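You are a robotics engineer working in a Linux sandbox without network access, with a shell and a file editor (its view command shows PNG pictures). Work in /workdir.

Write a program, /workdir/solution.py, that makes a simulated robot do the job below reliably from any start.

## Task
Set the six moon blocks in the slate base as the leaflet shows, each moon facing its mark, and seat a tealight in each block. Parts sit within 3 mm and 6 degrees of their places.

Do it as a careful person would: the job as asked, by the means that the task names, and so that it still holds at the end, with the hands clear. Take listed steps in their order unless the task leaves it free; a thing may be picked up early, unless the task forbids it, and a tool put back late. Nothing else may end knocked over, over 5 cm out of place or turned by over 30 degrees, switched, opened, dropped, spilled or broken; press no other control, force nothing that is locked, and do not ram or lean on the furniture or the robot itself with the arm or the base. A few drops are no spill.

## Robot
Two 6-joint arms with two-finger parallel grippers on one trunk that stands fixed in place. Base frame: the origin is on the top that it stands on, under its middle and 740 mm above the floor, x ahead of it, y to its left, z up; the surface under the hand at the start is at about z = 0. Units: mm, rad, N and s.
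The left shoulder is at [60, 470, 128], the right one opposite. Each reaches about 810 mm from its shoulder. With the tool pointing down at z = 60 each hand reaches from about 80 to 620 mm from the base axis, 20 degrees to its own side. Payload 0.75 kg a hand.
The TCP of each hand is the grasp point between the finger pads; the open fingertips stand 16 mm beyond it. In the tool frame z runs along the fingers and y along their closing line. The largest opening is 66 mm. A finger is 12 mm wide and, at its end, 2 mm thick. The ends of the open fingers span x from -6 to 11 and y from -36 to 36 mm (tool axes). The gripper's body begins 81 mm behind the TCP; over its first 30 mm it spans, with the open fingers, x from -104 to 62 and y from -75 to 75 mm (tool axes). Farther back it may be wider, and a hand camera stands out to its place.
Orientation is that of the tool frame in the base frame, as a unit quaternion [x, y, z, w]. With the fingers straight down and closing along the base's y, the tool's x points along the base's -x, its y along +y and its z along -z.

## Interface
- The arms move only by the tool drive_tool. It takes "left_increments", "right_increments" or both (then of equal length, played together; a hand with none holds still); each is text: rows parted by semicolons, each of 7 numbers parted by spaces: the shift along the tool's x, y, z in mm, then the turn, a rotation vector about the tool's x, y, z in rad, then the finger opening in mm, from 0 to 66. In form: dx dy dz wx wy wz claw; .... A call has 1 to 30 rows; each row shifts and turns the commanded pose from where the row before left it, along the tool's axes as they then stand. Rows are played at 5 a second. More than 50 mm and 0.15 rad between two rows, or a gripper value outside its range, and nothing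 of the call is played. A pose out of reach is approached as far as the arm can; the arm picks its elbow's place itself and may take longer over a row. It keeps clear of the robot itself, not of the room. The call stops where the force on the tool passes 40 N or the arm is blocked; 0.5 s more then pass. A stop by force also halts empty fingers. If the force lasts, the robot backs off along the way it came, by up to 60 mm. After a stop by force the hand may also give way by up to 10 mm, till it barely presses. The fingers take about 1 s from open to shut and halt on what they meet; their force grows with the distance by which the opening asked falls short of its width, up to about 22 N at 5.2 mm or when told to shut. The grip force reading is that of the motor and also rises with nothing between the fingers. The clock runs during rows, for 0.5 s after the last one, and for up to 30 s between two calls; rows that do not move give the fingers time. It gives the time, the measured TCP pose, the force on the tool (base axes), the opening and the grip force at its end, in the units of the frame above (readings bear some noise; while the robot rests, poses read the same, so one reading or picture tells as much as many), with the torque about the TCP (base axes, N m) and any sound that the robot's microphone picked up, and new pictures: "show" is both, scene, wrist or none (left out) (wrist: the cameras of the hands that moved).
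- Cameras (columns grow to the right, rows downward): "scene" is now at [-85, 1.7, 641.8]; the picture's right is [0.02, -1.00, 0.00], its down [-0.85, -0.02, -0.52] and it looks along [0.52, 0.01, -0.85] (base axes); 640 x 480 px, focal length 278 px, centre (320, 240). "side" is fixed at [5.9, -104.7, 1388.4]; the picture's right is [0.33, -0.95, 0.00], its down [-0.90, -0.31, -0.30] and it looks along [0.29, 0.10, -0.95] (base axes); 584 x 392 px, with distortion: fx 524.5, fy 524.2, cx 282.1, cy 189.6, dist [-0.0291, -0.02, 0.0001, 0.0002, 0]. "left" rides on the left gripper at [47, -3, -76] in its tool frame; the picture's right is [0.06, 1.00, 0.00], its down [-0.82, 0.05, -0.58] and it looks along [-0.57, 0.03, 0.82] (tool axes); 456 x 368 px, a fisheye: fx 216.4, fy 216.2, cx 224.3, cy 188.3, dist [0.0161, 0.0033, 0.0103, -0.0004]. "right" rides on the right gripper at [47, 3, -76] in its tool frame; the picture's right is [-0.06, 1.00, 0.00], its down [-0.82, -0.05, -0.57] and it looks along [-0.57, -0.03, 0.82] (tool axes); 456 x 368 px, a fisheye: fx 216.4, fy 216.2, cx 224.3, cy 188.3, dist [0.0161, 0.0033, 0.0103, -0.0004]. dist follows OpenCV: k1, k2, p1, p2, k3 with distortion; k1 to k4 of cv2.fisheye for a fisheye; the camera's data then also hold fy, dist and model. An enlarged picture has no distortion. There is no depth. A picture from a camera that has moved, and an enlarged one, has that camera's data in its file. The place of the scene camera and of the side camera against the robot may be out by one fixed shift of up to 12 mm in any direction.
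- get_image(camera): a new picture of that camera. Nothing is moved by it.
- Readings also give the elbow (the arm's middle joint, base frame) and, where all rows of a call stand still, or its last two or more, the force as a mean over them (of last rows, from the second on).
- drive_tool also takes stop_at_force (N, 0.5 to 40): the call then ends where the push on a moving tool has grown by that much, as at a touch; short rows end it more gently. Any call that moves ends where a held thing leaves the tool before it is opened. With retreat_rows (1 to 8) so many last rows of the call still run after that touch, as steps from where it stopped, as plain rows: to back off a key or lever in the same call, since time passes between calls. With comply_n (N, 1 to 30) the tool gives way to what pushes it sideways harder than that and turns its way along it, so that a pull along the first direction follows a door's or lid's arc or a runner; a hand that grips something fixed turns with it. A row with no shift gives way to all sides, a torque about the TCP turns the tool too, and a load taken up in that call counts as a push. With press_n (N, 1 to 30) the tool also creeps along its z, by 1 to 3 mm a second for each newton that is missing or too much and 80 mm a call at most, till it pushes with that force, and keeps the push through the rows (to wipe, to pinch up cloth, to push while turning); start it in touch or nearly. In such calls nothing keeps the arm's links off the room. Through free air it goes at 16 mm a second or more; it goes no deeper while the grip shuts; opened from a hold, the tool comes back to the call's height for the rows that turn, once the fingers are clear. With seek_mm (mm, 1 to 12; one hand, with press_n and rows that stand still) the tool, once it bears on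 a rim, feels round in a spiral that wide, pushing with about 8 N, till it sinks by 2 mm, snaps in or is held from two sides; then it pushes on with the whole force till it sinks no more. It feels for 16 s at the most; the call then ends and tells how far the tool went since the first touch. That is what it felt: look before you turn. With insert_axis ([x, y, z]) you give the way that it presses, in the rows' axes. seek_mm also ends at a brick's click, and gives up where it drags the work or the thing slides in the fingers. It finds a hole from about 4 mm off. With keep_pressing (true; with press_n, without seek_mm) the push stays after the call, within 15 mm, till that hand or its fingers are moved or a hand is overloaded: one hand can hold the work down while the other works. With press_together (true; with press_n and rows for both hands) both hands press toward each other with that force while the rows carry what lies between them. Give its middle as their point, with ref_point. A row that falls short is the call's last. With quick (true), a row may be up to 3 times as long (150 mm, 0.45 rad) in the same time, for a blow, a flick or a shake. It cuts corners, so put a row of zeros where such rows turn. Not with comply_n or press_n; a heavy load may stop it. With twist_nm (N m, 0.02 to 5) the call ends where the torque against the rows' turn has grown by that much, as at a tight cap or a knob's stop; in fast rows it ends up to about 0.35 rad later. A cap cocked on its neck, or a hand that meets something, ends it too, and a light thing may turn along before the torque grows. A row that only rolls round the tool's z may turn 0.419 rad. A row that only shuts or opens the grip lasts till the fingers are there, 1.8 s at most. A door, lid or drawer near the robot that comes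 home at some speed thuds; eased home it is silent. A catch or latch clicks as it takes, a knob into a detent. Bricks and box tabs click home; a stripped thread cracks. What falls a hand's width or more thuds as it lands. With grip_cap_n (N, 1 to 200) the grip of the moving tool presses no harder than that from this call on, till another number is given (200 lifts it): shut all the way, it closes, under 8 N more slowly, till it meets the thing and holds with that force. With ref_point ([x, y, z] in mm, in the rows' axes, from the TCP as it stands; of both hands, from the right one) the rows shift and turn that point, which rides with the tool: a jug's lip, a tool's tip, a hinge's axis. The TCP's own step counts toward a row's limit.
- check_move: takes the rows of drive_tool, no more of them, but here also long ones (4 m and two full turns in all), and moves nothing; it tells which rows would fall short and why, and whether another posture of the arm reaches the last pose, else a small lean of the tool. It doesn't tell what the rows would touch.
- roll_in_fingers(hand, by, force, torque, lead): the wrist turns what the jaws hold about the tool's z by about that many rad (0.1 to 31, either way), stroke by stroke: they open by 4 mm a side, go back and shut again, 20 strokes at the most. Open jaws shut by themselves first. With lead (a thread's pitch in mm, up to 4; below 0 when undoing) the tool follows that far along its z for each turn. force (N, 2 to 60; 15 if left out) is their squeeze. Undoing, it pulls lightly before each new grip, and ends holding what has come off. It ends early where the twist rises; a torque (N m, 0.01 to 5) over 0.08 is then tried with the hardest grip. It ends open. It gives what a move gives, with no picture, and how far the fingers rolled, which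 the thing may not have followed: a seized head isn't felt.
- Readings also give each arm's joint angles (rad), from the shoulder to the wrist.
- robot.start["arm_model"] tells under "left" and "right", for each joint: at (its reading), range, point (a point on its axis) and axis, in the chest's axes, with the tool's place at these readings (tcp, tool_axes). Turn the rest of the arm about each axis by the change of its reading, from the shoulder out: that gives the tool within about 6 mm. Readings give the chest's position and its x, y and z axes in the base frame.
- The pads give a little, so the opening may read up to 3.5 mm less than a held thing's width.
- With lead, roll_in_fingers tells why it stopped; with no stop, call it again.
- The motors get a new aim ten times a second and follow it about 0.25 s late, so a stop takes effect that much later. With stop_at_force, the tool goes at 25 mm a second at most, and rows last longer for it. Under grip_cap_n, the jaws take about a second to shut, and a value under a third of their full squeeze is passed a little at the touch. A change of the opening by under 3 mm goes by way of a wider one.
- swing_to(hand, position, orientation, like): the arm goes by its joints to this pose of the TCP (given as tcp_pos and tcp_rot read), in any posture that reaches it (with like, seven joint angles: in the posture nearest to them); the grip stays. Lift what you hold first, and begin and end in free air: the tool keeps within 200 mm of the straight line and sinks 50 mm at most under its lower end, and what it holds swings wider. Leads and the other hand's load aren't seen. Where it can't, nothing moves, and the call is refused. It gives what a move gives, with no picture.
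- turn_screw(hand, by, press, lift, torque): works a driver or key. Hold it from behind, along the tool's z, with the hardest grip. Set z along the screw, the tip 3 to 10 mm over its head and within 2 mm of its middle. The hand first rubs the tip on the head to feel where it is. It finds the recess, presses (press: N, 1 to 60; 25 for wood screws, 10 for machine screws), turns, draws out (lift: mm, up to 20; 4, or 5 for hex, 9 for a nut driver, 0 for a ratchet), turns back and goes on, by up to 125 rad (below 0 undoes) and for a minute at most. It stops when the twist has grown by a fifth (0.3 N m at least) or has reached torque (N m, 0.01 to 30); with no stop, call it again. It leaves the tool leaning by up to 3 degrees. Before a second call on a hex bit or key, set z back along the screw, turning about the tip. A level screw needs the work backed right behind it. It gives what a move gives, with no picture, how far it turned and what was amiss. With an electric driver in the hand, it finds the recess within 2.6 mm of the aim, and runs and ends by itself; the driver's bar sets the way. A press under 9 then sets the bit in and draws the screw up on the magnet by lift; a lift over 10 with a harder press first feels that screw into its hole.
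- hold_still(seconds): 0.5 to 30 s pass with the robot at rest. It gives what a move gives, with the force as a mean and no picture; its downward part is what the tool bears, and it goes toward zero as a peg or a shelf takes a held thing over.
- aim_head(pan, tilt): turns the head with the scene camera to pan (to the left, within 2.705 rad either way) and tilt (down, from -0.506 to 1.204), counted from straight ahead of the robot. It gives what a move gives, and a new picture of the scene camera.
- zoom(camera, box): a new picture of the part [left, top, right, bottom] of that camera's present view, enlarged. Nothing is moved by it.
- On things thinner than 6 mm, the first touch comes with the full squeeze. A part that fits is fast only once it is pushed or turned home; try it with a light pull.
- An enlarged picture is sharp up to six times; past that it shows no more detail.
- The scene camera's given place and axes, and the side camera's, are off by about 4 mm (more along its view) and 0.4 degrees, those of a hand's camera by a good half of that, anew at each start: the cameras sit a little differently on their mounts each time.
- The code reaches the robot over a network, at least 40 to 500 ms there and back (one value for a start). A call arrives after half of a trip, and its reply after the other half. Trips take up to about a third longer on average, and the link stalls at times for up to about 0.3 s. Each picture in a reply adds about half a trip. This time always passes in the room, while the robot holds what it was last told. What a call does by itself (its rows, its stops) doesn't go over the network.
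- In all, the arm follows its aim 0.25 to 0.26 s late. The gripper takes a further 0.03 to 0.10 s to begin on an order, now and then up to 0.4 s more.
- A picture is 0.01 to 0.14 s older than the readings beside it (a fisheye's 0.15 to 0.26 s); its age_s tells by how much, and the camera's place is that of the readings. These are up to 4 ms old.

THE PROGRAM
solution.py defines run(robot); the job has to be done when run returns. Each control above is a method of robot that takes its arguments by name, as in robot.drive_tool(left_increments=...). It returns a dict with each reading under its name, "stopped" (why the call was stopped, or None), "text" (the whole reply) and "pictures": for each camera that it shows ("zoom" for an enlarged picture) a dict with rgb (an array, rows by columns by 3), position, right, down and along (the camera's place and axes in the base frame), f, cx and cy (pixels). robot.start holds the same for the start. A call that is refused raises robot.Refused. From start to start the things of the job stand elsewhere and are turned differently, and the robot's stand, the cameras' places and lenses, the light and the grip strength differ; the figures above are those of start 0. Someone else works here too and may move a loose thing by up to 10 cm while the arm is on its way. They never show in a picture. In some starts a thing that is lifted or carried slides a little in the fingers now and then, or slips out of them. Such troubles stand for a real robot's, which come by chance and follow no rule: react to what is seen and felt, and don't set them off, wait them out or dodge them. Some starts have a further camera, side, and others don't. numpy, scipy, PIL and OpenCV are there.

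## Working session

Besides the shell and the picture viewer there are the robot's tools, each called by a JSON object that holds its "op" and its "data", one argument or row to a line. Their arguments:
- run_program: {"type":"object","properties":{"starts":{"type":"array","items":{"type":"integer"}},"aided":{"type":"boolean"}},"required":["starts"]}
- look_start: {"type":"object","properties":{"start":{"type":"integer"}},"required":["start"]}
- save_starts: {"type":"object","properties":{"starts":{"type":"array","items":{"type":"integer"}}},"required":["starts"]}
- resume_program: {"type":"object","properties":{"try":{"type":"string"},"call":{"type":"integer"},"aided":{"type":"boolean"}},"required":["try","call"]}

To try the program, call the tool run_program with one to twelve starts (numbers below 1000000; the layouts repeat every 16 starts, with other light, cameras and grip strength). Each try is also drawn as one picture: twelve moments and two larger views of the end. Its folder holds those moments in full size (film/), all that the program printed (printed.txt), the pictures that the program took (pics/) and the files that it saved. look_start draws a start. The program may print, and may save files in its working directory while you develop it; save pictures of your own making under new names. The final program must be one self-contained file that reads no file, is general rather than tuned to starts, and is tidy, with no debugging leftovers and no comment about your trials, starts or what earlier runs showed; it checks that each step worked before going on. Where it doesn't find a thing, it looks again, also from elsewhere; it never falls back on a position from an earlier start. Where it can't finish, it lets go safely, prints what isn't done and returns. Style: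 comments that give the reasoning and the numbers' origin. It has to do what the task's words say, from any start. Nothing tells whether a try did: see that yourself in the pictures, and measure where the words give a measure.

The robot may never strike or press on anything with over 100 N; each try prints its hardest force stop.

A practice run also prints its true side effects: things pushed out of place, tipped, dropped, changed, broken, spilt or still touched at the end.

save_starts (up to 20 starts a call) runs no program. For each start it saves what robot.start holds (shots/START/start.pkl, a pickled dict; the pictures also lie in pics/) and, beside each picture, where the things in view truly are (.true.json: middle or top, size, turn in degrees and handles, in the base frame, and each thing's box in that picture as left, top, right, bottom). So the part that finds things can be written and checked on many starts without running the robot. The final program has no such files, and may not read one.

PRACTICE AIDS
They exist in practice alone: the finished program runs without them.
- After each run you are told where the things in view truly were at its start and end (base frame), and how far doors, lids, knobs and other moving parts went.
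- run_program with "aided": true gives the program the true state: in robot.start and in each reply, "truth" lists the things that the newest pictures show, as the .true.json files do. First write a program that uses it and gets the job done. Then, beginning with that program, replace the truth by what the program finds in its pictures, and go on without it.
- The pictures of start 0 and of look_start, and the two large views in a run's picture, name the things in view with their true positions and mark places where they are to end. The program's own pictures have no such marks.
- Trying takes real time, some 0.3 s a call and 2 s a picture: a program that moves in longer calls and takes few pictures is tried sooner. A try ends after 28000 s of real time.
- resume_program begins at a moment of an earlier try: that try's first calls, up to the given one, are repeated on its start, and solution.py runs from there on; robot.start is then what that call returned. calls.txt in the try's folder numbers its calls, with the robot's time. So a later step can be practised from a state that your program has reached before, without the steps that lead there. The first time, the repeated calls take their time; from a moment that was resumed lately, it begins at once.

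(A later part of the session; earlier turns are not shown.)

```bash
cd /workdir/runs; cut -c1-230 010_start0/notes.txt | sed 's/array//g' | grep -v "^  L.*tgt [01]\.[89].*[^)])\s*$" | head -90
```

```text
mount {'x': ([-6.37,  0.49,  1.38])}
  L1 t27.0 l at [331. 253. 164.] dT [-4.6   0.49  0.13 -4.16  1.05  1.77] sd [0.3 0.4 0.2] sup 404/412  
  L2 t30.8 l at [338. 127. 160.] dT [-1.12  1.4  -1.12 -0.22  0.02 -0.12] sd [0.3 0.3 0.3] sup 536/556  
mount {'x': ([-3.9 , -1.44, -0.42])}
  L3 t40.7 r at [ 341. -182.  159.] dT [ 5.96 -0.01 -1.89 -1.25 -2.31  1.52] sd [0.4 0.6 0.5] sup 416/450  
  L4 t44.2 r at [347. -75. 136.] dT [ 0.85  1.12  2.23  0.16  0.08 -0.03] sd [0.2 0.3 0.3] sup 607/661  
plan thin crescent block direct 0.6 best 0.6 left final tilt 16
  L5 t56.4 l at [135. -84.  84.] dT [ 3.45  4.35  0.99 -0.11  0.57  0.02] sd [0.7 0.8 0.3] sup 104/112 ('tgt 0.93', ([-0.16, -0.05,  0.  ])) 
  L6 t59.0 l at [139. -83.  69.] dT [ 0.25  0.12  0.08 -0.07 -0.02  0.01] sd [0.7 0.7 0.3] sup 104/112 ('tgt 0.93', ([-0.01, -0.01, -0.  ])) 
     line_up off 0.36 [-1.29 -0.5  31.43] [-0.06 -0.09 -0.18] sag [-2.0, -10.0, 1.0, -13.0, -3.0, -4.0] F [1.1, -1.5, 2.9]
    gripped w 51.3 grip err [-1.13  0.26 -1.03 -0.03 -0.    0.27]
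  L7 t68.7 l at [436. 206.  79.] dT [-1.78  3.   -0.51 -0.38 -0.03 -0.07] sd [0.1 0.3 0.2] sup 463/480 ('tgt 0.97', ([-0.14, -0.07,  0.02])) ('held 0.92', ([ 0.13,  0.12, -0.29,  0.  , -0.02,  0.02]))
  L8 t71.8 l at [438. 209.  60.] dT [ 0.22 -0.05 -0.21 -0.06  0.04 -0.02] sd [0.2 0.4 0.2] sup 477/499 ('tgt 0.95', ([-0.19,  0.01,  0.02])) ('held 0.93', ([ 0.  , -0.01, -0.01,  0.02, -0.06,  0.01]))
     line_up off 0.68 [ 0.11 -0.98 16.57] [ 0.06 -0.02 -0.05] sag [-0.0, -6.0, 0.0, 4.0, 1.0, -5.0] F [0.7, -1.0, 2.7]
  L9 t75.1 l at [437. 211.  44.] dT [ 0.18  0.3  -0.33  0.17  0.08  0.01] sd [0.2 0.4 0.2] sup 482/513 ('tgt 0.92', ([-0.09,  0.  , -0.02])) ('held 0.92', ([-0.05,  0.01,  0.02, -0.05, -0.08, -0.03]))
     entered off 0.55 [-0.05  0.07  0.55] [-0.14  0.05 -0.2 ] sag [-0.0, -6.0, 0.0, 4.0, 1.0, -5.0] F [1.2, -0.8, 3.8]
   closeup thin crescent block [438. 206.  31.] sup 1.0 [0.2  0.67] 0.2
plan wide crescent block direct 1.1 best 1.1 left final tilt 23
  L10 t88.9 l at [481. 324. 100.] dT [ 0.65 -2.1  -0.73  0.41  0.47 -0.22] sd [0.2 0.3 0.1] sup 227/235 ('tgt 1.00', ([-0.22,  0.39, -0.13])) 
  L11 t91.9 l at [480. 333.  76.] dT [ 0.21 -0.11 -0.04 -0.    0.11  0.18] sd [0.1 0.3 0.2] sup 206/207 ('tgt 1.00', ([ 0.04, -0.04, -0.03])) 
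     line_up off 0.63 [-0.34 -1.48 33.  ] [ 0.02 -0.02 -0.27] sag [-1.0, -3.0, -2.0, 12.0, 5.0, -9.0] F [1.4, -0.5, 3.6]
    gripped w 51.4 grip err [ 1.22 -1.59  0.16  0.14  0.07  0.03]
  L12 t102.1 l at [435. 148. 112.] dT [ 0.42  1.81 -0.06 -0.02  0.11  0.04] sd [0.1 0.2 0.2] sup 309/322 ('tgt 0.93', ([ 0.26,  0.13, -0.  ])) ('held 0.93', ([-0.18,  0.09, -0.11,  0.25,  0.54,  0.22]))
  L13 t105.7 l at [436. 146.  68.] dT [ 0.12  0.54  0.1   0.08 -0.01 -0.  ] sd [0.1 0.1 0.1] sup 344/365 ('tgt 0.95', ([-0.05,  0.07,  0.01])) ('held 0.92', ([-0.03, -0.  , -0.01, -0.  , -0.05,  0.02]))
     line_up off 1.14 [ 0.35 -1.75 16.89] [-0.11  0.19  0.18] sag [-2.0, -5.0, 0.0, -0.0, -2.0, -3.0] F [0.9, -0.7, 2.0]
  L14 t108.8 l at [436. 147.  51.] dT [ 0.34  0.05 -0.04 -0.11  0.02  0.11] sd [0.1 0.1 0.1] sup 347/374 ('tgt 0.95', ([-0.01, -0.11, -0.07])) ('held 0.92', ([-0.03, -0.02,  0.02,  0.04, -0.09,  0.05]))
     entered off 0.05 [-0.31 -0.58  0.05] [-0.4   0.21  0.02] sag [-2.0, -5.0, 0.0, -0.0, -2.0, -3.0] F [2.5, -1.4, 5.0]
   closeup wide crescent block [437. 142.  34.] sup 1.0 [-0.06 -0.08] 0.5
plan half moon block direct 6.5 best 6.5 right final tilt 36
  L15 t122.8 r at [ 385. -382.   99.] dT [ 1.51 -1.17  1.26 -0.09 -0.35 -0.34] sd [0.9 1.  0.5] sup 84/85 ('tgt 1.00', ([-0.03,  0.17,  0.01])) 
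  L16 t125.3 r at [ 382. -388.   78.] dT [ 0.4   0.15 -0.14 -0.   -0.48  0.08] sd [0.7 0.8 0.5] sup 78/78 ('tgt 1.00', ([ 0.01, -0.  ,  0.  ])) 
     line_up off 1.45 [-0.65  0.82 31.29] [ 0.31 -0.04 -0.13] sag [3.0, -6.0, 0.0, -14.0, 2.0, 8.0] F [1.2, 0.4, 3.2]
    gripped w 51.4 grip err [ 0.37 -0.36 -1.02  0.23  0.31  0.  ]
  L17 t135.9 r at [437.  64. 125.] dT [ 2.44 -2.11  3.16  0.2  -0.02 -0.  ] sd [0.2 0.3 0.2] sup 403/407 ('tgt 0.98', ([0.21, 0.49, 0.06])) ('held 0.99', ([ 0.37, -0.18,  0.1 , -0.28, -0.31, -0.02]))
  L18 t139.8 r at [438.  69.  69.] dT [ 0.84  0.35  0.45  0.15  0.01 -0.04] sd [0.1 0.1 0.1] sup 361/374 ('tgt 0.97', ([ 0.12, -0.05,  0.03])) ('held 1.00', ([-0.05,  0.08, -0.06, -0.15, -0.08, -0.18]))
     line_up off 2.44 [ 3.48  1.12 15.21] [-0.36 -0.19 -0.23] sag [-1.0, -8.0, 0.0, 7.0, -0.0, -6.0] F [1.1, 2.2, 2.8]
  L19 t143.0 r at [436.  68.  70.] dT [ 0.23  0.26 -0.   -0.07  0.07 -0.02] sd [0.1 0.1 0.1] sup 361/370 ('tgt 0.98', ([-0.  ,  0.03, -0.01])) ('held 1.00', ([ 0.02, -0.04, -0.03,  0.07, -0.  ,  0.03]))
     line_up off 0.56 [ 0.63 -0.75 16.35] [0.06 0.34 0.1 ] sag [1.0, -11.0, 7.0, 2.0, -10.0, -4.0] F [1.3, 1.7, 1.3]
  L20 t146.5 r at [437.  69.  60.] dT [ 0.16  0.11  0.23  0.19 -0.07 -0.05] sd [0.1 0.1 0.1] sup 344/358 ('tgt 0.96', ([ 0.14, -0.03,  0.02])) ('held 1.00', ([ 0.07, -0.02, -0.06, -0.15,  0.03,  0.05]))
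     entered off 6.81 [0.67 1.28 6.81] [ 0.6   0.26 -0.09] sag [1.0, -11.0, 7.0, 2.0, -10.0, -4.0] F [3.0, 0.5, 10.9]
  L21 t149.8 r at [436.  68.  65.] dT [ 0.06 -0.03 -0.19 -0.11  0.08 -0.07] sd [0.1 0.1 0.1] sup 349/367 ('tgt 0.95', ([-0.01,  0.01, -0.02])) ('held 1.00', ([-0.07,  0.05, -0.  , -0.04, -0.18,  0.01]))
     line_up off 0.73 [ 0.46 -1.33 11.83] [-0.29 -0.32 -0.32] sag [-2.0, -8.0, -11.0, 5.0, 7.0, -2.0] F [3.4, 3.0, 0.3]
  L22 t152.9 r at [437.  70.  61.] dT [-0.24 -0.13 -0.09 -0.03  0.03  0.09] sd [0.1 0.1 0.1] sup 332/349 ('tgt 0.97', ([ 0.04, -0.04,  0.02])) ('held 1.00', ([ 0.09, -0.03,  0.05,  0.06,  0.3 ,  0.01]))
     entered off 7.30 [1.4  1.32 7.3 ] [ 0.52 -0.69 -0.24] sag [-2.0, -8.0, -11.0, 5.0, 7.0, -2.0] F [-0.2, -1.8, 4.5]
  L23 t156.5 r at [436.  69.  71.] dT [-0.25 -0.17 -0.02  0.03 -0.13 -0.06] sd [0.1 0.1 0.1] sup 362/373 ('tgt 0.97', ([-0.13,  0.11, -0.03])) ('held 0.99', ([-0.09,  0.02, -0.09, -0.04, -0.36, -0.02]))
     line_up off 0.77 [ 0.45 -0.76 17.71] [-0.38  0.02  0.15] sag [-2.0, -9.0, -4.0, 3.0, 1.0, -2.0] F [-6.9, -7.2, -0.4]
  L24 t159.6 r at [437.  70.  61.] dT [ 0.36  0.22  0.19 -0.03  0.02  0.01] sd [0.1 0.1 0.1] sup 337/352 ('tgt 0.94', ([ 0.09, -0.07, -0.01])) ('held 1.00', ([ 0.01, -0.03,  0.  ,  0.05,  0.03,  0.06]))
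     entered off 7.10 [1.05 1.12 7.1 ] [-0.01 -0.12  0.24] sag [-2.0, -9.0, -4.0, 3.0, 1.0, -2.0] F [-1.1, -3.0, 4.1]
  L25 t163.1 r at [439.  67.  67.] dT [ 0.14 -0.03  0.   -0.05  0.06  0.06] sd [0.1 0.1 0.1] sup 355/372 ('tgt 0.96', ([-0.08,  0.09,  0.01])) ('held 1.00', ([-0.11,  0.02, -0.07, -0.03, -0.34, -0.06]))
     line_up off 1.85 [ 2.89 -1.48 14.  ] [-0.18  0.03 -0.23] sag [1.0, -15.0, -1.0, -2.0, 2.0, 2.0] F [4.6, 4.8, 1.0]
  L26 t166.6 r at [436.  69.  71.] dT [-0.05  0.1  -0.02 -0.06  0.01 -0.01] sd [0.1 0.1 0.1] sup 359/375 ('tgt 0.96', ([-0.  , -0.01, -0.01])) ('held 0.97', ([0.07, 0.  , 0.06, 0.  , 0.2 , 0.  ]))
     line_up off 0.76 [ 0.34 -0.24 17.68] [ 0.08  0.13 -0.12] sag [0.0, -16.0, 8.0, 1.0, -8.0, -5.0] F [3.7, 4.5, 1.9]
  L27 t169.8 r at [436.  69.  60.] dT [ 0.24  0.16 -0.05  0.08 -0.04 -0.07] sd [0.1 0.1 0.1] sup 338/350 ('tgt 0.97', ([ 0.09, -0.03,  0.  ])) ('held 1.00', ([ 0.03, -0.01,  0.03,  0.  ,  0.14,  0.06]))
     entered off 6.90 [0.76 1.18 6.9 ] [ 0.59 -0.23  0.07] sag [0.0, -16.0, 8.0, 1.0, -8.0, -5.0] F [0.4, -1.7, 4.6]
  L28 t173.5 r at [436.  68.  69.] dT [-0.05 -0.13  0.12  0.11 -0.11  0.13] sd [0.1 0.1 0.1] sup 361/376 ('tgt 0.97', ([-0.06,  0.03, -0.  ])) ('held 1.00', ([-0.06, -0.  , -0.05,  0.03, -0.26, -0.01]))
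     line_up off 0.49 [ 0.67 -0.8  15.8 ] [-0.26 -0.17 -0.27] sag [-2.0, -9.0, -6.0, 3.0, 6.0, -3.0] F [3.4, 3.7, 0.7]
  L29 t176.7 r at [437.  70.  61.] dT [-0.15 -0.05  0.23 -0.06  0.1  -0.1 ] sd [0.1 0.1 0.1] sup 337/350 ('tgt 0.95', ([ 0.06, -0.04,  0.01])) ('held 1.00', ([ 0.06, -0.02,  0.01,  0.05,  0.04,  0.03]))
     entered off 6.89 [0.92 1.03 6.89] [ 0.11 -0.25  0.22] sag [-2.0, -9.0, -6.0, 3.0, 6.0, -3.0] F [2.4, 0.1, 6.2]
  L30 t180.1 r at [437.  67.  66.] dT [-0.04  0.04 -0.14 -0.01  0.13  0.01] sd [0.1 0.1 0.1] sup 366/381 ('tgt 0.93', ([-0.01,  0.11,  0.04])) ('held 1.00', ([-0.  ,  0.03,  0.02, -0.07, -0.  , -0.06]))
     line_up off 1.72 [ 1.61 -2.44 12.39] [-0.02  0.31 -0.18] sag [2.0, -14.0, -8.0, -3.0, 4.0, 1.0] F [5.9, 6.3, 1.1]
  L31 t183.3 r at [437.  71.  73.] dT [-0.09 -0.01 -0.14 -0.11  0.04  0.13] sd [0.1 0.2 0.1] sup 364/372 ('tgt 0.97', ([-0.1 ,  0.04, -0.06])) ('held 0.97', ([-0.02, -0.02, -0.03,  0.04, -0.11,  0.03]))
     line_up off 2.28 [ 1.33  1.45 19.8 ] [-0.07 -0.51  0.04] sag [-3.0, -18.0, 11.0, 8.0, -4.0, -5.0] F [3.3, 2.9, 1.0]
  L32 t186.8 r at [436.  66.  65.] dT [ 1.35  0.25 -0.65 -0.04  0.04 -0.15] sd [0.1 0.1 0.1] sup 366/382 ('tgt 0.94', ([ 0.08, -0.07,  0.02])) ('held 1.00', ([-0.02,  0.02,  0.03, -0.04,  0.01, -0.02]))
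     line_up off 1.83 [ 0.69 -2.52 13.19] [-0.12  0.22  0.  ] sag [0.0, -15.0, -5.0, 0.0, 1.0, 4.0] F [5.7, 6.1, 0.9]
  L33 t190.2 r at [437.  68.  71.] dT [-0.93 -0.4   0.85  0.16 -0.18  0.03] sd [0.1 0.1 0.1] sup 368/378 ('tgt 0.96', ([-0.05,  0.02, -0.  ])) ('held 1.00', ([-0.11, -0.07, -0.03,  0.2 , -0.27,  0.13]))
     line_up off 1.04 [ 0.79 -1.7  15.91] [-0.3   0.51 -0.32] sag [1.0, -12.0, -9.0, -1.0, 3.0, 0.0] F [4.6, 4.9, 1.4]
  L34 t193.2 r at [436.  71.  61.] dT [-0.13  0.13 -0.14 -0.06 -0.02 -0.06] sd [0.1 0.1 0.1] sup 322/342 ('tgt 0.94', ([ 0.06, -0.03, -0.03])) ('held 1.00', ([ 0.06,  0.05, -0.03, -0.16,  0.11, -0.07]))
     entered off 7.88 [0.69 1.94 7.88] [ 0.19 -0.18  0.21] sag [1.0, -12.0, -9.0, -1.0, 3.0, 0.0] F [2.4, 0.0, 4.6]
### the half moon block won't go in
###  hand.place(target, lambda: target.T @ relative)
    ~~~~~~~~~~^^^^^^^^^^^^^^^^^^^^^^^^^^^^^^^^^^^^^
  File "solution.py", line 1136, in place
    raise Trouble(f"the {self.held.shape.name} won't go in")
<run_path>.Trouble: the half moon block won't go in

During handling of the above exception, another exception occurred:

Traceback (most recent call last):
  File "solution.py", line 1379, in run
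    try: run0(rb)
         ~~~~^^^^
  File "solution.py", line 1366, in run
    Job(robot).work()
    ~~~~~~~~~~~~~~~^^
  File "solution.py", line 1360, in work
    self.recover()
    ~~~~~~~~~~~~^^
  File "solution.py", line 1346, in recover
    raise RuntimeError("holding")
RuntimeError: holding
```

```bash
cd /workdir/runs; cut -c1-200 010_start1/notes.txt | sed 's/array//g' | grep -v "^  L" | head -60; grep -c entered 010_start1/notes.txt
```

```text
mount {'x': ([-2.16, -1.42,  1.39])}
mount {'x': ([-4.61,  1.33, -2.05])}
peek {'moon': ([ 0.  ,  0.  , -1.24, -0.98])}
peek {'moon': ([ 0.  ,  0.  , -1.24, -0.98])}
peek {'moon': ([ 0.  ,  0.  , -1.24, -0.98])}
peek {'moon': ([ 0.  ,  0.  , -1.24, -0.98])}
peek {'moon': ([ 0.  ,  0.  , -1.24, -0.98])}
peek {'moon': ([ 0.  ,  0.  , -1.24, -0.98])}
peek {'moon': ([ 0.  ,  0.  , -1.24, -0.98])}
peek {'moon': ([ 0.  ,  0.  , -1.24, -0.98])}
peek {'moon': ([ 0.  ,  0.  , -1.24, -0.98])}
peek {'moon': ([ 0.  ,  0.  , -1.24, -0.98])}
peek {'moon': ([ 0.  ,  0.  , -1.24, -0.98])}
peek {'moon': ([ 0.  ,  0.  , -1.24, -0.98])}
peek {'moon': ([ 0.  ,  0.  , -1.24, -0.98])}
peek {'moon': ([ 0.  ,  0.  , -1.24, -0.98])}
peek {'moon': ([ 0.  ,  0.  , -1.24, -0.98])}
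peek {'moon': ([ 0.  ,  0.  , -1.24, -0.98])}
peek {'moon': ([ 0.  ,  0.  , -1.24, -0.98])}
peek {'moon': ([ 0.  ,  0.  , -1.24, -0.98])}
peek {'moon': ([ 0.  ,  0.  , -1.24, -0.98])}
peek {'moon': ([ 0.  ,  0.  , -1.24, -0.98])}
peek {'moon': ([ 0.  ,  0.  , -1.24, -0.98])}
peek {'moon': ([ 0.  ,  0.  , -1.24, -0.98])}
peek {'moon': ([ 0.  ,  0.  , -1.24, -0.98])}
peek {'moon': ([ 0.  ,  0.  , -1.24, -0.98])}
peek {'moon': ([ 0.  ,  0.  , -1.24, -0.98])}
peek {'moon': ([ 0.  ,  0.  , -1.24, -0.98])}
peek {'moon': ([ 0.  ,  0.  , -1.24, -0.98])}
peek {'moon': ([ 0.  ,  0.  , -1.24, -0.98])}
peek {'moon': ([ 0.  ,  0.  , -1.24, -0.98])}
peek {'moon': ([ 0.  ,  0.  , -1.24, -0.98])}
peek {'moon': ([ 0.  ,  0.  , -1.24, -0.98])}
peek {'moon': ([ 0.  ,  0.  , -1.24, -0.98])}
peek {'moon': ([ 0.  ,  0.  , -1.24, -0.98])}
peek {'moon': ([ 0.  ,  0.  , -1.24, -0.98])}
peek {'moon': ([ 0.  ,  0.  , -1.24, -0.98])}
peek {'moon': ([ 0.  ,  0.  , -1.24, -0.98])}
peek {'moon': ([ 0.  ,  0.  , -1.24, -0.98])}
peek {'moon': ([ 0.  ,  0.  , -1.24, -0.98])}
peek {'moon': ([ 0.  ,  0.  , -1.24, -0.98])}
peek {'moon': ([ 0.  ,  0.  , -1.24, -0.98])}
peek {'moon': ([ 0.  ,  0.  , -1.24, -0.98])}
peek {'moon': ([ 0.  ,  0.  , -1.24, -0.98])}
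peek {'moon': ([ 0.  ,  0.  , -1.24, -0.98])}
peek {'moon': ([ 0.  ,  0.  , -1.24, -0.98])}
peek {'moon': ([ 0.  ,  0.  , -1.24, -0.98])}
peek {'moon': ([ 0.  ,  0.  , -1.24, -0.98])}
peek {'moon': ([ 0.  ,  0.  , -1.24, -0.98])}
peek {'moon': ([ 0.  ,  0.  , -1.24, -0.98])}
peek {'moon': ([ 0.  ,  0.  , -1.24, -0.98])}
peek {'moon': ([ 0.  ,  0.  , -1.24, -0.98])}
peek {'moon': ([ 0.  ,  0.  , -1.24, -0.98])}
peek {'moon': ([ 0.  ,  0.  , -1.24, -0.98])}
peek {'moon': ([ 0.  ,  0.  , -1.24, -0.98])}
peek {'moon': ([ 0.  ,  0.  , -1.24, -0.98])}
peek {'moon': ([ 0.  ,  0.  , -1.24, -0.98])}
peek {'moon': ([ 0.  ,  0.  , -1.24, -0.98])}
peek {'moon': ([ 0.  ,  0.  , -1.24, -0.98])}
peek {'moon': ([ 0.  ,  0.  , -1.24, -0.98])}
2
```

```bash
cd /workdir; ls; ls src dev runs; wc -l src/*; nproc
```

```text
dev
pics
runs
shots
solution.py
src
start0
dev:
__pycache__
an1.py
an10.py
an2.py
an3.py
an4.py
an5.py
an6.py
an7.py
an8.py
an9.py
build.py
core.py
kin0.py
mont.py
notes.py
rec.py
t_plan.py
v0.py
x_fric.py
x_full.py
x_one.py
x_survey.py

runs:
002_start0
003_start0
004_start0
005_start0
006_start0
007_start0
008_start0
009_start0
010_start0
010_start1

src:
p0_head.py
p1_geom.py
p2_vision.py
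p3_table.py
p4_arm.py
p5_hand.py
p6_plan.py
p7_job.py
   42 src/p0_head.py
  254 src/p1_geom.py
  217 src/p2_vision.py
  256 src/p3_table.py
  141 src/p4_arm.py
  237 src/p5_hand.py
   94 src/p6_plan.py
  125 src/p7_job.py
 1366 total
2
```

```bash
cd /workdir; cat src/p0_head.py src/p1_geom.py src/p2_vision.py
```

```text
"""Set six moon blocks in the slate base and seat a tealight in each.

The parts have about 1 mm of play in their places, while the arms' readings are out by up
to a centimetre and several degrees. So everything is measured with the cameras, by fitting
the parts' known outlines to the pictures:

* the scene camera maps the table and checks every step afterwards;
* a hand's camera tells where that hand truly is in this map, and how it holds its part.

One arm works at a time while the other is parked. A part that no arm can take straight to
its place, or a block whose moon has not been seen yet, is first set down on a free spot.
Units are mm and rad. Poses are 4x4 matrices; most functions also take stacks of them.
"""
import itertools

import cv2
import numpy as np
from scipy.optimize import linear_sum_assignment
from scipy.spatial import ConvexHull
from scipy.spatial.transform import Rotation

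# The parts, as measured in enlarged pictures. A part's frame stands under its middle, z up.
# The base's x runs along the pockets; its marks, and a block's moon, are on the -y side.
BASE_SIZE = (400.0, 90.0, 16.0)
POCKETS = [((k - 2.5) * 64.0, 7.0) for k in range(6)]
POCKET_SIDE, POCKET_DEPTH = 54.0, 8.0
MARK_Y, MARK_RADIUS = -32.5, 10.0
BLOCK_SIDE, BLOCK_BEVEL = 52.0, 1.0
RECESS_RADIUS, RECESS_DEPTH = 20.1, 8.0
MOON_RADIUS, MOON_RISE = 16.0, 4.0          # the moon's middle is 4 mm above half height
TEALIGHT_RADIUS, TEALIGHT_HEIGHT = 19.0, 18.0
WAX_RADIUS, WAX_HEIGHT = 18.4, 17.0
LEAFLET_SIZE, LEAFLET_LEAN = (420.0, 297.0), np.radians(28)
# The leaflet's order: the fuller the moon, the taller its block. Name, height, lit width.
PHASES = [("thin crescent", 46.0, 4.5), ("wide crescent", 52.0, 10.5), ("half moon", 58.0, 16.0),
          ("gibbous moon", 64.0, 21.5), ("nearly full moon", 70.0, 26.5), ("full moon", 76.0, 32.0)]


class Trouble(Exception):
    """A step did not work out; the job goes on from a fresh look at the table."""


# ---------------------------------------------------------------- poses

def pose(R=np.eye(3), t=(0.0, 0.0, 0.0)):
    R, t = np.asarray(R, float), np.asarray(t, float)
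    T = np.zeros(np.broadcast_shapes(R.shape[:-2], t.shape[:-1]) + (4, 4))
    T[..., :3, :3], T[..., :3, 3], T[..., 3, 3] = R, t, 1.0
    return T


def inv(T):
    R = np.swapaxes(T[..., :3, :3], -1, -2)
    return pose(R, -(R @ T[..., :3, 3:])[..., 0])


def twist(v):
    """The pose of a shift v[:3] and a rotation vector v[3:]."""
    v = np.asarray(v, float)
    if v.ndim == 1:
        return pose(cv2.Rodrigues(v[3:])[0], v[:3])
    return pose(Rotation.from_rotvec(v[:, 3:]).as_matrix(), v[:, :3])


def untwist(T):
    return np.concatenate([T[..., :3, 3], Rotation.from_matrix(T[..., :3, :3]).as_rotvec()], -1)


def shift(x=0.0, y=0.0, z=0.0):
    return pose(t=np.stack(np.broadcast_arrays(x, y, z), -1))


def turn(axis, angle):
    """The turn by an angle about axis 0, 1 or 2."""
    angle = np.asarray(angle, float)
    T = np.tile(np.eye(4), angle.shape + (1, 1))
    i, j = (axis + 1) % 3, (axis + 2) % 3
    T[..., i, i] = T[..., j, j] = np.cos(angle)
    T[..., j, i], T[..., i, j] = np.sin(angle), -np.sin(angle)
    return T


def flat(x, y, yaw, z=0.0):
    return shift(x, y, z) @ turn(2, yaw)


def slid(T, v):
    """T moved over the table by v[:2] and turned by v[2] about the vertical through it."""
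    v = np.asarray(v, float)
    return flat(T[0, 3] + v[..., 0], T[1, 3] + v[..., 1], v[..., 2]) @ shift(-T[0, 3], -T[1, 3]) @ T


def apply(T, points):
    return np.asarray(points, float) @ np.swapaxes(T[..., :3, :3], -1, -2) + (
        T[..., None, :3, 3] if T.ndim > 2 else T[:3, 3])


def yaw_of(T):
    return np.arctan2(T[..., 1, 0], T[..., 0, 0])


def lean_of(T):
    return np.arccos(np.clip(T[..., 2, 2], -1, 1))


def wrapped(angle):
    return (angle + np.pi) % (2 * np.pi) - np.pi


def norm(v):
    return np.linalg.norm(v, axis=-1)


def unit(v):
    return v / np.maximum(norm(v), 1e-9)[..., None]


def grid(*axes):
    return np.stack(np.meshgrid(*axes, indexing="ij"), -1).reshape(-1, len(axes)).astype(float)


# ---------------------------------------------------------------- shapes
# An outline is a table of edge samples: point (3), direction (3) and what the picture shows
# to the left of that direction, as against the right. These three also name the colours.
BRIGHT, DARK, WOOD = range(3)


def line(a, b, left, step):
    a, b = np.asarray(a, float), np.asarray(b, float)
    n = max(3, int(norm(b - a) / step))
    along = (np.arange(n) + 1) / (n + 1)
    return np.c_[a + np.outer(along, b - a), np.tile(unit(b - a), (n, 1)), np.full(n, left)]


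def circle(radius, z, left, n, sense=1):
    a = np.arange(n) * 2 * np.pi / n
    c, s = np.cos(a), np.sin(a)
    return np.c_[radius * c, radius * s, np.full(n, z), -sense * s, sense * c, 0 * a, np.full(n, left)]


class Solid:
    """A convex body, given by its corners."""

    def __init__(self, corners):
        self.corners = np.asarray(corners, float)
        self.planes = np.unique(ConvexHull(self.corners).equations.round(6), axis=0)

    def hull_points(self):
        """The corners, and the points halfway between any two."""
        return np.unique((self.corners[:, None] + self.corners).reshape(-1, 3) / 2, axis=0)

    def hides(self, eye, points, grown):
        """Which points lie in or behind the body, grown by so much, as seen from the eye."""
        start = self.planes[:, :3] @ eye + self.planes[:, 3] - grown
        rate = (points - eye) @ self.planes[:, :3].T
        crossing = -start / np.where(np.abs(rate) < 1e-9, 1e-9, rate)
        enter = np.where(rate < 0, crossing, 0.0).max(1)
        leave = np.where(rate >= 0, crossing, 1.0).min(1)
        return np.maximum(enter, 0.0) < np.minimum(leave, 1.0)


class Box(Solid):
    bevel = 0.0

    def __init__(self, x, y, z):
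        self.half, self.middle, self.height = np.array([x, y, z]) / 2, np.array([0, 0, z / 2]), z
        super().__init__(self.middle + self.half * grid([-1, 1], [-1, 1], [-1, 1]))

    def distance(self, points):
        out = np.abs(points - self.middle) - self.half
        return norm(np.maximum(out, 0)) + np.minimum(out.max(-1), 0)

    def faces_seen(self, eye):
        """The normals of the faces turned to the eye."""
        return [n for n in np.r_[np.eye(3), -np.eye(3)] if n @ (eye - self.middle) > abs(n @ self.half)]

    def outline(self, eye, up, step):
        """The silhouette, and the creases beside the face that the light falls on."""
        seen, parts = self.faces_seen(eye), [np.zeros((0, 7))]
        core = self.half - self.bevel
        for n, m in itertools.product(seen, np.r_[np.eye(3), -np.eye(3)]):
            if n @ m:
                continue
            along, middle = np.cross(n, m), self.middle + core * (n + m)
            if not any(m @ other > 0 for other in seen):
                left, out = self.colour, unit(np.cross(along, eye - middle))
            elif (n - m) @ up > 0.5:
                left, out = BRIGHT, unit(n + m)
            else:
                continue
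            middle = middle + self.bevel * out
            parts.append(line(middle - core * along, middle + core * along, left, step))
        return np.vstack(parts)

    def skin(self, eye):
        """Points on the faces in view, where the picture should show the part's colour."""
        inner = grid(*[[-0.6, 0.0, 0.6]] * 3)
        return np.vstack([self.middle + self.half * (inner[inner @ n == 0] + n) for n in self.faces_seen(eye)])


class BlockShape(Box):
    colour, bevel, step, width = WOOD, BLOCK_BEVEL, 4.0, BLOCK_SIDE

    def __init__(self, phase):
        self.phase = phase
        self.name = PHASES[phase][0] + " block"
        super().__init__(BLOCK_SIDE, BLOCK_SIDE, PHASES[phase][1])

    def outline(self, eye, up, step):
        edges = super().outline(eye, up, step)
        if eye[2] < self.height + 0.2 * norm(eye):
            return edges
        return np.vstack([edges, circle(RECESS_RADIUS, self.height, BRIGHT, int(120 / step), -1)])


class BaseShape(Box):
    colour, step, name = DARK, 6.0, "slate base"

    def __init__(self):
        super().__init__(*BASE_SIZE)

    def outline(self, eye, up, step):
        rim = np.array([[-1, -1], [-1, 1], [1, 1], [1, -1], [-1, -1]]) * POCKET_SIDE / 2
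        return np.vstack([super().outline(eye, up, step)] + [
            line([*(a + pocket), self.height], [*(b + pocket), self.height], BRIGHT, step)
            for pocket in POCKETS for a, b in zip(rim, rim[1:])])

    def skin(self, eye):
        return grid(np.linspace(-194, 194, 7), [-40, -10, 15, 40], [self.height])


class TealightShape(Solid):
    colour, step, name, height = BRIGHT, 3.0, "tealight", TEALIGHT_HEIGHT
    width = 2 * TEALIGHT_RADIUS
    middle = np.array([0, 0, TEALIGHT_HEIGHT / 2])

    def __init__(self):
        super().__init__(np.vstack([circle(TEALIGHT_RADIUS, z, 0, 12)[:, :3] for z in (0, self.height)]))

    def distance(self, points):
        out = np.stack([norm(points[..., :2]) - TEALIGHT_RADIUS,
                        np.abs(points[..., 2] - self.height / 2) - self.height / 2], -1)
        return norm(np.maximum(out, 0)) + np.minimum(out.max(-1), 0)

    def outline(self, eye, up, step):
        """The wax's edge only, as the cup mirrors its surroundings. The near rim hides some."""
        edges = circle(WAX_RADIUS, WAX_HEIGHT, BRIGHT, int(120 / step))
        edges[edges[:, :2] @ eye[:2] > WAX_RADIUS ** 2, 2] = self.height
        return edges if eye[2] > self.height else edges[:0]

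    def skin(self, eye):
        return np.vstack([circle(r, WAX_HEIGHT, 0, 8)[:, :3] for r in (6, 14)])


class LeafletShape(Solid):
    """The leaning board and the stand behind it; its frame is at the board's foot."""
    colour, step, name = BRIGHT, 12.0, "leaflet"

    def __init__(self):
        self.slope = np.array([0, np.sin(LEAFLET_LEAN), np.cos(LEAFLET_LEAN)])
        self.side, self.top = np.array([LEAFLET_SIZE[0] / 2, 0, 0]), LEAFLET_SIZE[1] * self.slope
        self.height, self.middle = self.top[2], self.top / 2
        super().__init__([s * self.side + p for s in (-1, 1)
                          for p in (np.zeros(3), self.top, self.top + [0, 50, 0], [0, 190, 0])])

    def distance(self, points):
        return (points @ self.planes[:, :3].T + self.planes[:, 3]).max(-1)

    def outline(self, eye, up, step):
        frame = [-self.side, self.side, self.side + self.top, self.top - self.side, -self.side]
        return np.vstack([line(a, b, BRIGHT, step) for a, b in zip(frame, frame[1:])])

    def skin(self, eye):
        return grid(np.linspace(-0.9, 0.9, 7), [0.04, 0.2, 0.5]) @ [self.side, self.top]


class FingerShape(Solid):
    """A finger in the tool's frame. Its edges' slopes are from the hand camera's pictures."""
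    step = 2.0

    def __init__(self, side, opening):
        self.side = side
        corners = np.array([[5, 0, 16], [-5, 0, 16], [5, 1.8, 16], [-5, 1.8, 16], [10.8, 17, -14],
                            [-15, 2.9, -14], [10.8, 2.9, -14], [20, 45, -45], [-15, 45, -45],
                            [20, 45, -81], [-25, 45, -81], [20, 5, -81], [-25, 5, -81]], float)
        super().__init__((corners + [0, opening / 2, 0]) * [1, side, 1])

    def outline(self, eye, up, step):
        pairs = [(4, 2), (0, 1), (1, 5)]
        return np.vstack([line(*self.corners[list(pair[::self.side])], DARK, step) for pair in pairs])


BLOCKS, TEALIGHT = [BlockShape(k) for k in range(6)], TealightShape()
BASE, LEAFLET = BaseShape(), LeafletShape()


# ---------------------------------------------------------------- fitting shapes to pictures
# A "scene" is a list of (shape, pose in the camera's frame); its members hide each other.

class View:
    """An undistorted picture. Colours are judged against the mat's, which cancels the light."""

    def __init__(self, picture, mat=None):
        axes = np.c_[picture["right"], picture["down"], picture["along"]]
        self.given = pose(Rotation.from_matrix(axes).as_matrix(), picture["position"])
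        self.f, self.centre = picture["f"], np.array([picture["cx"], picture["cy"]]) - 0.5
        self.size = np.array(picture["rgb"].shape[1::-1])
        rgb = cv2.GaussianBlur(picture["rgb"].astype(np.float32), (0, 0), 0.8)
        if mat is None:
            table = apply(inv(self.given), grid(range(100, 450, 15), range(-400, 400, 15), [0]))
            seen = sample(rgb, self.pixels(table[self.shows(table)]))
            mat = np.median(seen[seen[:, 1] > 0.7 * np.percentile(seen[:, 1], 80)], axis=0)
        self.mat, self.rgb = mat, rgb / mat
        grey = self.rgb.mean(2)
        self.channels = np.dstack([grey, -grey, self.rgb[..., 0] - self.rgb[..., 1]])
        # Against the mat, wood is 1.8 times as red as green, wax 1.7 and paper 1.5 times as
        # bright, slate half as bright. The ramps lie between these and the mat's own 1.
        green = self.rgb[..., 1]
        wood = np.clip((self.rgb[..., 0] / (green + 0.05) - 1.2) / 0.2, 0, 1)
        self.colours = np.dstack([np.clip((green - 1.2) / 0.2, 0, 1) * (1 - wood),
                                  np.clip((0.8 - green) / 0.15, 0, 1) * (1 - wood), wood])
        self.slopes = {}

    def pixels(self, points):
        return points[..., :2] / np.maximum(points[..., 2:], 1.0) * self.f + self.centre

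    def shows(self, points):
        at = self.pixels(points)
        return (points[..., 2] > 10) & (at > 3).all(-1) & (at < self.size - 4).all(-1)

    def onto_plane(self, camera, pixels, z):
        """Where the rays through these pixels meet the level z."""
        rays = np.c_[(pixels - self.centre) / self.f, np.ones(len(pixels))] @ camera[:3, :3].T
        return camera[:3, 3] + rays * ((z - camera[2, 3]) / np.minimum(rays[:, 2], -1e-3))[:, None]

    def across(self, points, directions):
        """The samples' pixels, and unit vectors that point to their right-hand side."""
        at = self.pixels(points)
        along = unit(self.pixels(points + 0.1 * directions) - at)
        return at, np.stack([-along[..., 1], along[..., 0]], -1)

    def match(self, poses, edges, blur):
        """How well an outline lies on the picture's edges in each of many poses, -1 to 1."""
        if blur not in self.slopes:
            down, right = np.gradient(cv2.GaussianBlur(self.channels, (0, 0), blur), axis=(0, 1))
            self.slopes[blur] = np.pad(np.stack([right, down], -1)[1:-1, 1:-1] * blur / 0.06,
                                       ((1, 1), (1, 1), (0, 0), (0, 0)))
        at, right = self.across(apply(poses, edges[:, :3]), edges[:, 3:6] @ poses[:, :3, :3].transpose(0, 2, 1))
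        u, v = np.moveaxis(np.clip(np.rint(at), 0, self.size - 1).astype(int), -1, 0)
        return np.tanh(-(self.slopes[blur][v, u, edges[:, 6].astype(int)] * right).sum(-1)).mean(1)

    def fill(self, poses, skin, colour):
        """The share of a skin's points that show the colour, in each of many poses."""
        at = np.clip(np.rint(self.pixels(apply(poses, skin))), 0, self.size - 1).astype(int)
        return self.colours[at[..., 1], at[..., 0], colour].mean(-1)

    def edges_near(self, T, edges, reach):
        """For each sample the likeliest edge within reach: pixel, normal and weight."""
        at, right = self.across(apply(T, edges[:, :3]), edges[:, 3:6] @ T[:3, :3].T)
        steps, rows = np.arange(-reach - 1, reach + 1.01, 0.5), np.arange(len(edges))
        profile = sum(sample(self.channels, (at + side * right[:, ::-1] * [1, -1])[:, None]
                             + steps[:, None] * right[:, None]) for side in (-1.2, 0, 1.2)) / 3
        profile = profile[rows, :, edges[:, 6].astype(int)]
        drop = profile[:, :-2] - profile[:, 2:]
        before, here, after, steps = drop[:, :-2], drop[:, 1:-1], drop[:, 2:], steps[2:-2]
        peaks = np.where((here >= before) & (here > after), here, 0)
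        best = np.argmax(np.sqrt(np.maximum(peaks, 0)) * np.exp(-0.5 * (steps / reach) ** 2), 1)
        a, b, c = before[rows, best], here[rows, best], after[rows, best]
        offset = steps[best] + np.clip(0.25 * (a - c) / np.minimum(a - 2 * b + c, -1e-9), -0.5, 0.5)
        # Grain makes slopes of about 0.01 a pixel, a real edge 0.05 or more.
        return at + right * offset[:, None], right, np.clip((peaks[rows, best] - 0.012) / 0.03, 0, 1)


def sample(image, pixels):
    at = pixels.reshape(len(pixels), -1, 2).astype(np.float32)
    values = cv2.remap(image, at[..., 0], at[..., 1], cv2.INTER_LINEAR, borderMode=cv2.BORDER_REPLICATE)
    return values.reshape(pixels.shape[:-1] + image.shape[2:])


def in_sight(view, scene, k, points):
    """Which of these points of the scene's k-th member the picture shows."""
    points = apply(scene[k][1], points)
    seen = view.shows(points)
    for j, (shape, T) in enumerate(scene):
        if j != k and seen.any():
            back = inv(T)
            seen[seen] = ~shape.hides(back[:3, 3], apply(back, points[seen]), 0.7)
    return seen


def outline_in(view, scene, k, up):
    """The visible edge samples of the k-th member, no denser than one in 4 pixels."""
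    shape, T = scene[k]
    eye = inv(T)[:3, 3]
    edges = shape.outline(eye, up @ T[:3, :3], max(shape.step, 4 * norm(eye) / view.f))
    return edges[in_sight(view, scene, k, edges[:, :3])] if len(edges) else edges


class Fit:
    """Adjusts unknowns until the outlines lie on the pictures' edges.

    scenes(x) gives, for each picture, (view, camera pose, [(shape, pose)], members to fit).
    The unknowns are expected about 0 within `spread`; the search begins at `start` and
    narrows through `reaches` (pixels). Afterwards `seen` and `found` count, for each picture
    and member, the samples in view and those that have an edge within 1.2 pixels.
    """

    def __init__(self, scenes, spread, reaches, start=None):
        self.scenes, spread = scenes, np.asarray(spread, float)
        self.x = np.zeros(len(spread)) if start is None else np.array(start, float)
        self.error = spread
        self.seen, self.found = {}, {}
        for reach in reaches:
            self.marks = self.find_edges(reach)
            if not self.marks:
                return
            strength = np.concatenate([mark[-1] for mark in self.marks.values()])
            miss = self.misses(self.x)
            slope = np.array([self.misses(self.x + 1e-4 * d) - miss for d in np.diag(spread)]).T / 1e-4
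            step = np.zeros(len(spread))
            for _ in range(4):
                # Samples far off their edge have found some other edge, and count little.
                weight = strength / (1 + ((miss + slope @ step) / max(0.7, reach / 3)) ** 2) ** 2
                normal = slope.T @ (slope * weight[:, None]) + np.eye(len(spread))
                step = -np.linalg.solve(normal, slope.T @ (weight * miss) + self.x / spread)
            self.x = self.x + step * spread
        self.error = spread * np.sqrt(np.diag(np.linalg.inv(normal)))
        good = iter((np.abs(self.misses(self.x)) < 1.2) & (strength > 0))
        for key, (edges, *_) in self.marks.items():
            self.seen[key], self.found[key] = len(edges), sum(itertools.islice(good, len(edges)))

    def find_edges(self, reach):
        marks = {}
        for n, (view, camera, members, wanted) in enumerate(self.scenes(self.x)):
            back = inv(camera)
            scene = [(shape, back @ T) for shape, T in members]
            for k in wanted:
                edges = outline_in(view, scene, k, camera[2, :3])
                if len(edges):
                    marks[n, k] = (edges, *view.edges_near(scene[k][1], edges, reach))
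        return marks

    def misses(self, x):
        scenes, out = self.scenes(x), []
        backs = [inv(camera) for _, camera, _, _ in scenes]
        for (n, k), (edges, at, right, _) in self.marks.items():
            view, _, members, _ = scenes[n]
            out.append(((view.pixels(apply(backs[n] @ members[k][1], edges[:, :3])) - at) * right).sum(1))
        return np.concatenate(out)

    def support(self, k, least=8):
        """The share of member k's visible outline that was found; None if too little shows."""
        seen = sum(count for key, count in self.seen.items() if key[1] == k)
        return sum(count for key, count in self.found.items() if key[1] == k) / seen if seen >= least else None


def narrow(score, guesses, blurs, rng):
    """Random search: keeps the best guesses and draws new ones about them, ever sharper."""
    spread = guesses.std(0) * 1.5 * len(guesses) ** (-1 / guesses.shape[1])
    for blur in blurs:
        marks = score(guesses, blur)
        best = guesses[np.argsort(-marks)[:25]]
        guesses = np.vstack([best, np.repeat(best, 20, 0) + spread * rng.standard_normal((500, len(spread)))])
        spread = spread * 0.6
    return best[0], marks.max()


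def search(view, camera, shape, rest, spots, yaws, rng):
    """The best pose for a shape that rests so, from guesses of its middle and its turn."""
    back, middle = inv(camera), apply(rest, shape.middle)
    rest = shift(-middle[0], -middle[1]) @ rest
    guesses = np.c_[spots[:, :2], yaws]
    eye = inv(back @ flat(*np.median(guesses, 0)) @ rest)[:3, 3]
    edges, skin = shape.outline(eye, rest[2, :3], 2 * shape.step), shape.skin(eye)
    if not len(edges):
        return flat(*guesses[0]) @ rest, -1.0

    def score(guesses, blur):
        poses = back @ flat(*guesses.T) @ rest
        marks = view.fill(poses, skin, shape.colour)
        likely = np.argsort(-marks)[:1000]
        marks[likely] += 1 + 2 * view.match(poses[likely], edges, blur)
        return marks

    blur = max(1.0, round(0.6 * shape.step * view.f / norm(eye)))
    best, mark = narrow(score, guesses, (2 * blur, 1.5 * blur, blur, blur, max(1.0, blur / 2)), rng)
    return flat(*best) @ rest, mark


def moon_evidence(view, scene, k):
    """For each side of a block, from -y on round z: above 0 it shows the moon, below 0 not."""
    (shape, T), evidence = scene[k], np.zeros(4)
    lit = PHASES[shape.phase][2]
    # The lit part lies between the disc's right rim and an ellipse; a margin is left out.
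    rise, part = grid(np.linspace(-0.55, 0.55, 9), [0.35, 0.5, 0.65]).T
    patch = np.c_[(MOON_RADIUS - part * lit) * np.sqrt(1 - rise ** 2), rise * MOON_RADIUS]
    plain = np.c_[np.full(len(patch), MOON_RADIUS + 5), patch[:, 1]]
    spots = np.insert(np.vstack([patch, plain]) + [0, shape.height / 2 + MOON_RISE], 1, -BLOCK_SIDE / 2, 1)
    for side in range(4):
        face = turn(2, side * np.pi / 2)
        eye = inv(T @ face)[:3, 3] - spots[0]
        sharpness = lit * view.f * -eye[1] / norm(eye) ** 2       # the lit part's width in pixels
        points = apply(face, spots)
        seen = in_sight(view, scene, k, points).reshape(2, -1).all(0)
        if -eye[1] < 0.17 * norm(eye) or sharpness < 2.5 or seen.mean() < 0.5:
            continue
        moon, wood = sample(view.rgb, view.pixels(apply(T, points))).reshape(2, -1, 3)[:, seen]
        if np.median(wood[:, 0] / (wood[:, 1] + 0.05)) > 1.3:
            # The moon is about 0.45 times as green as the wood beside it.
            evidence[side] = np.clip((0.75 - np.median(moon[:, 1] / wood[:, 1])) / 0.2, -1, 1) * min(sharpness / 5, 1)
    return evidence
```

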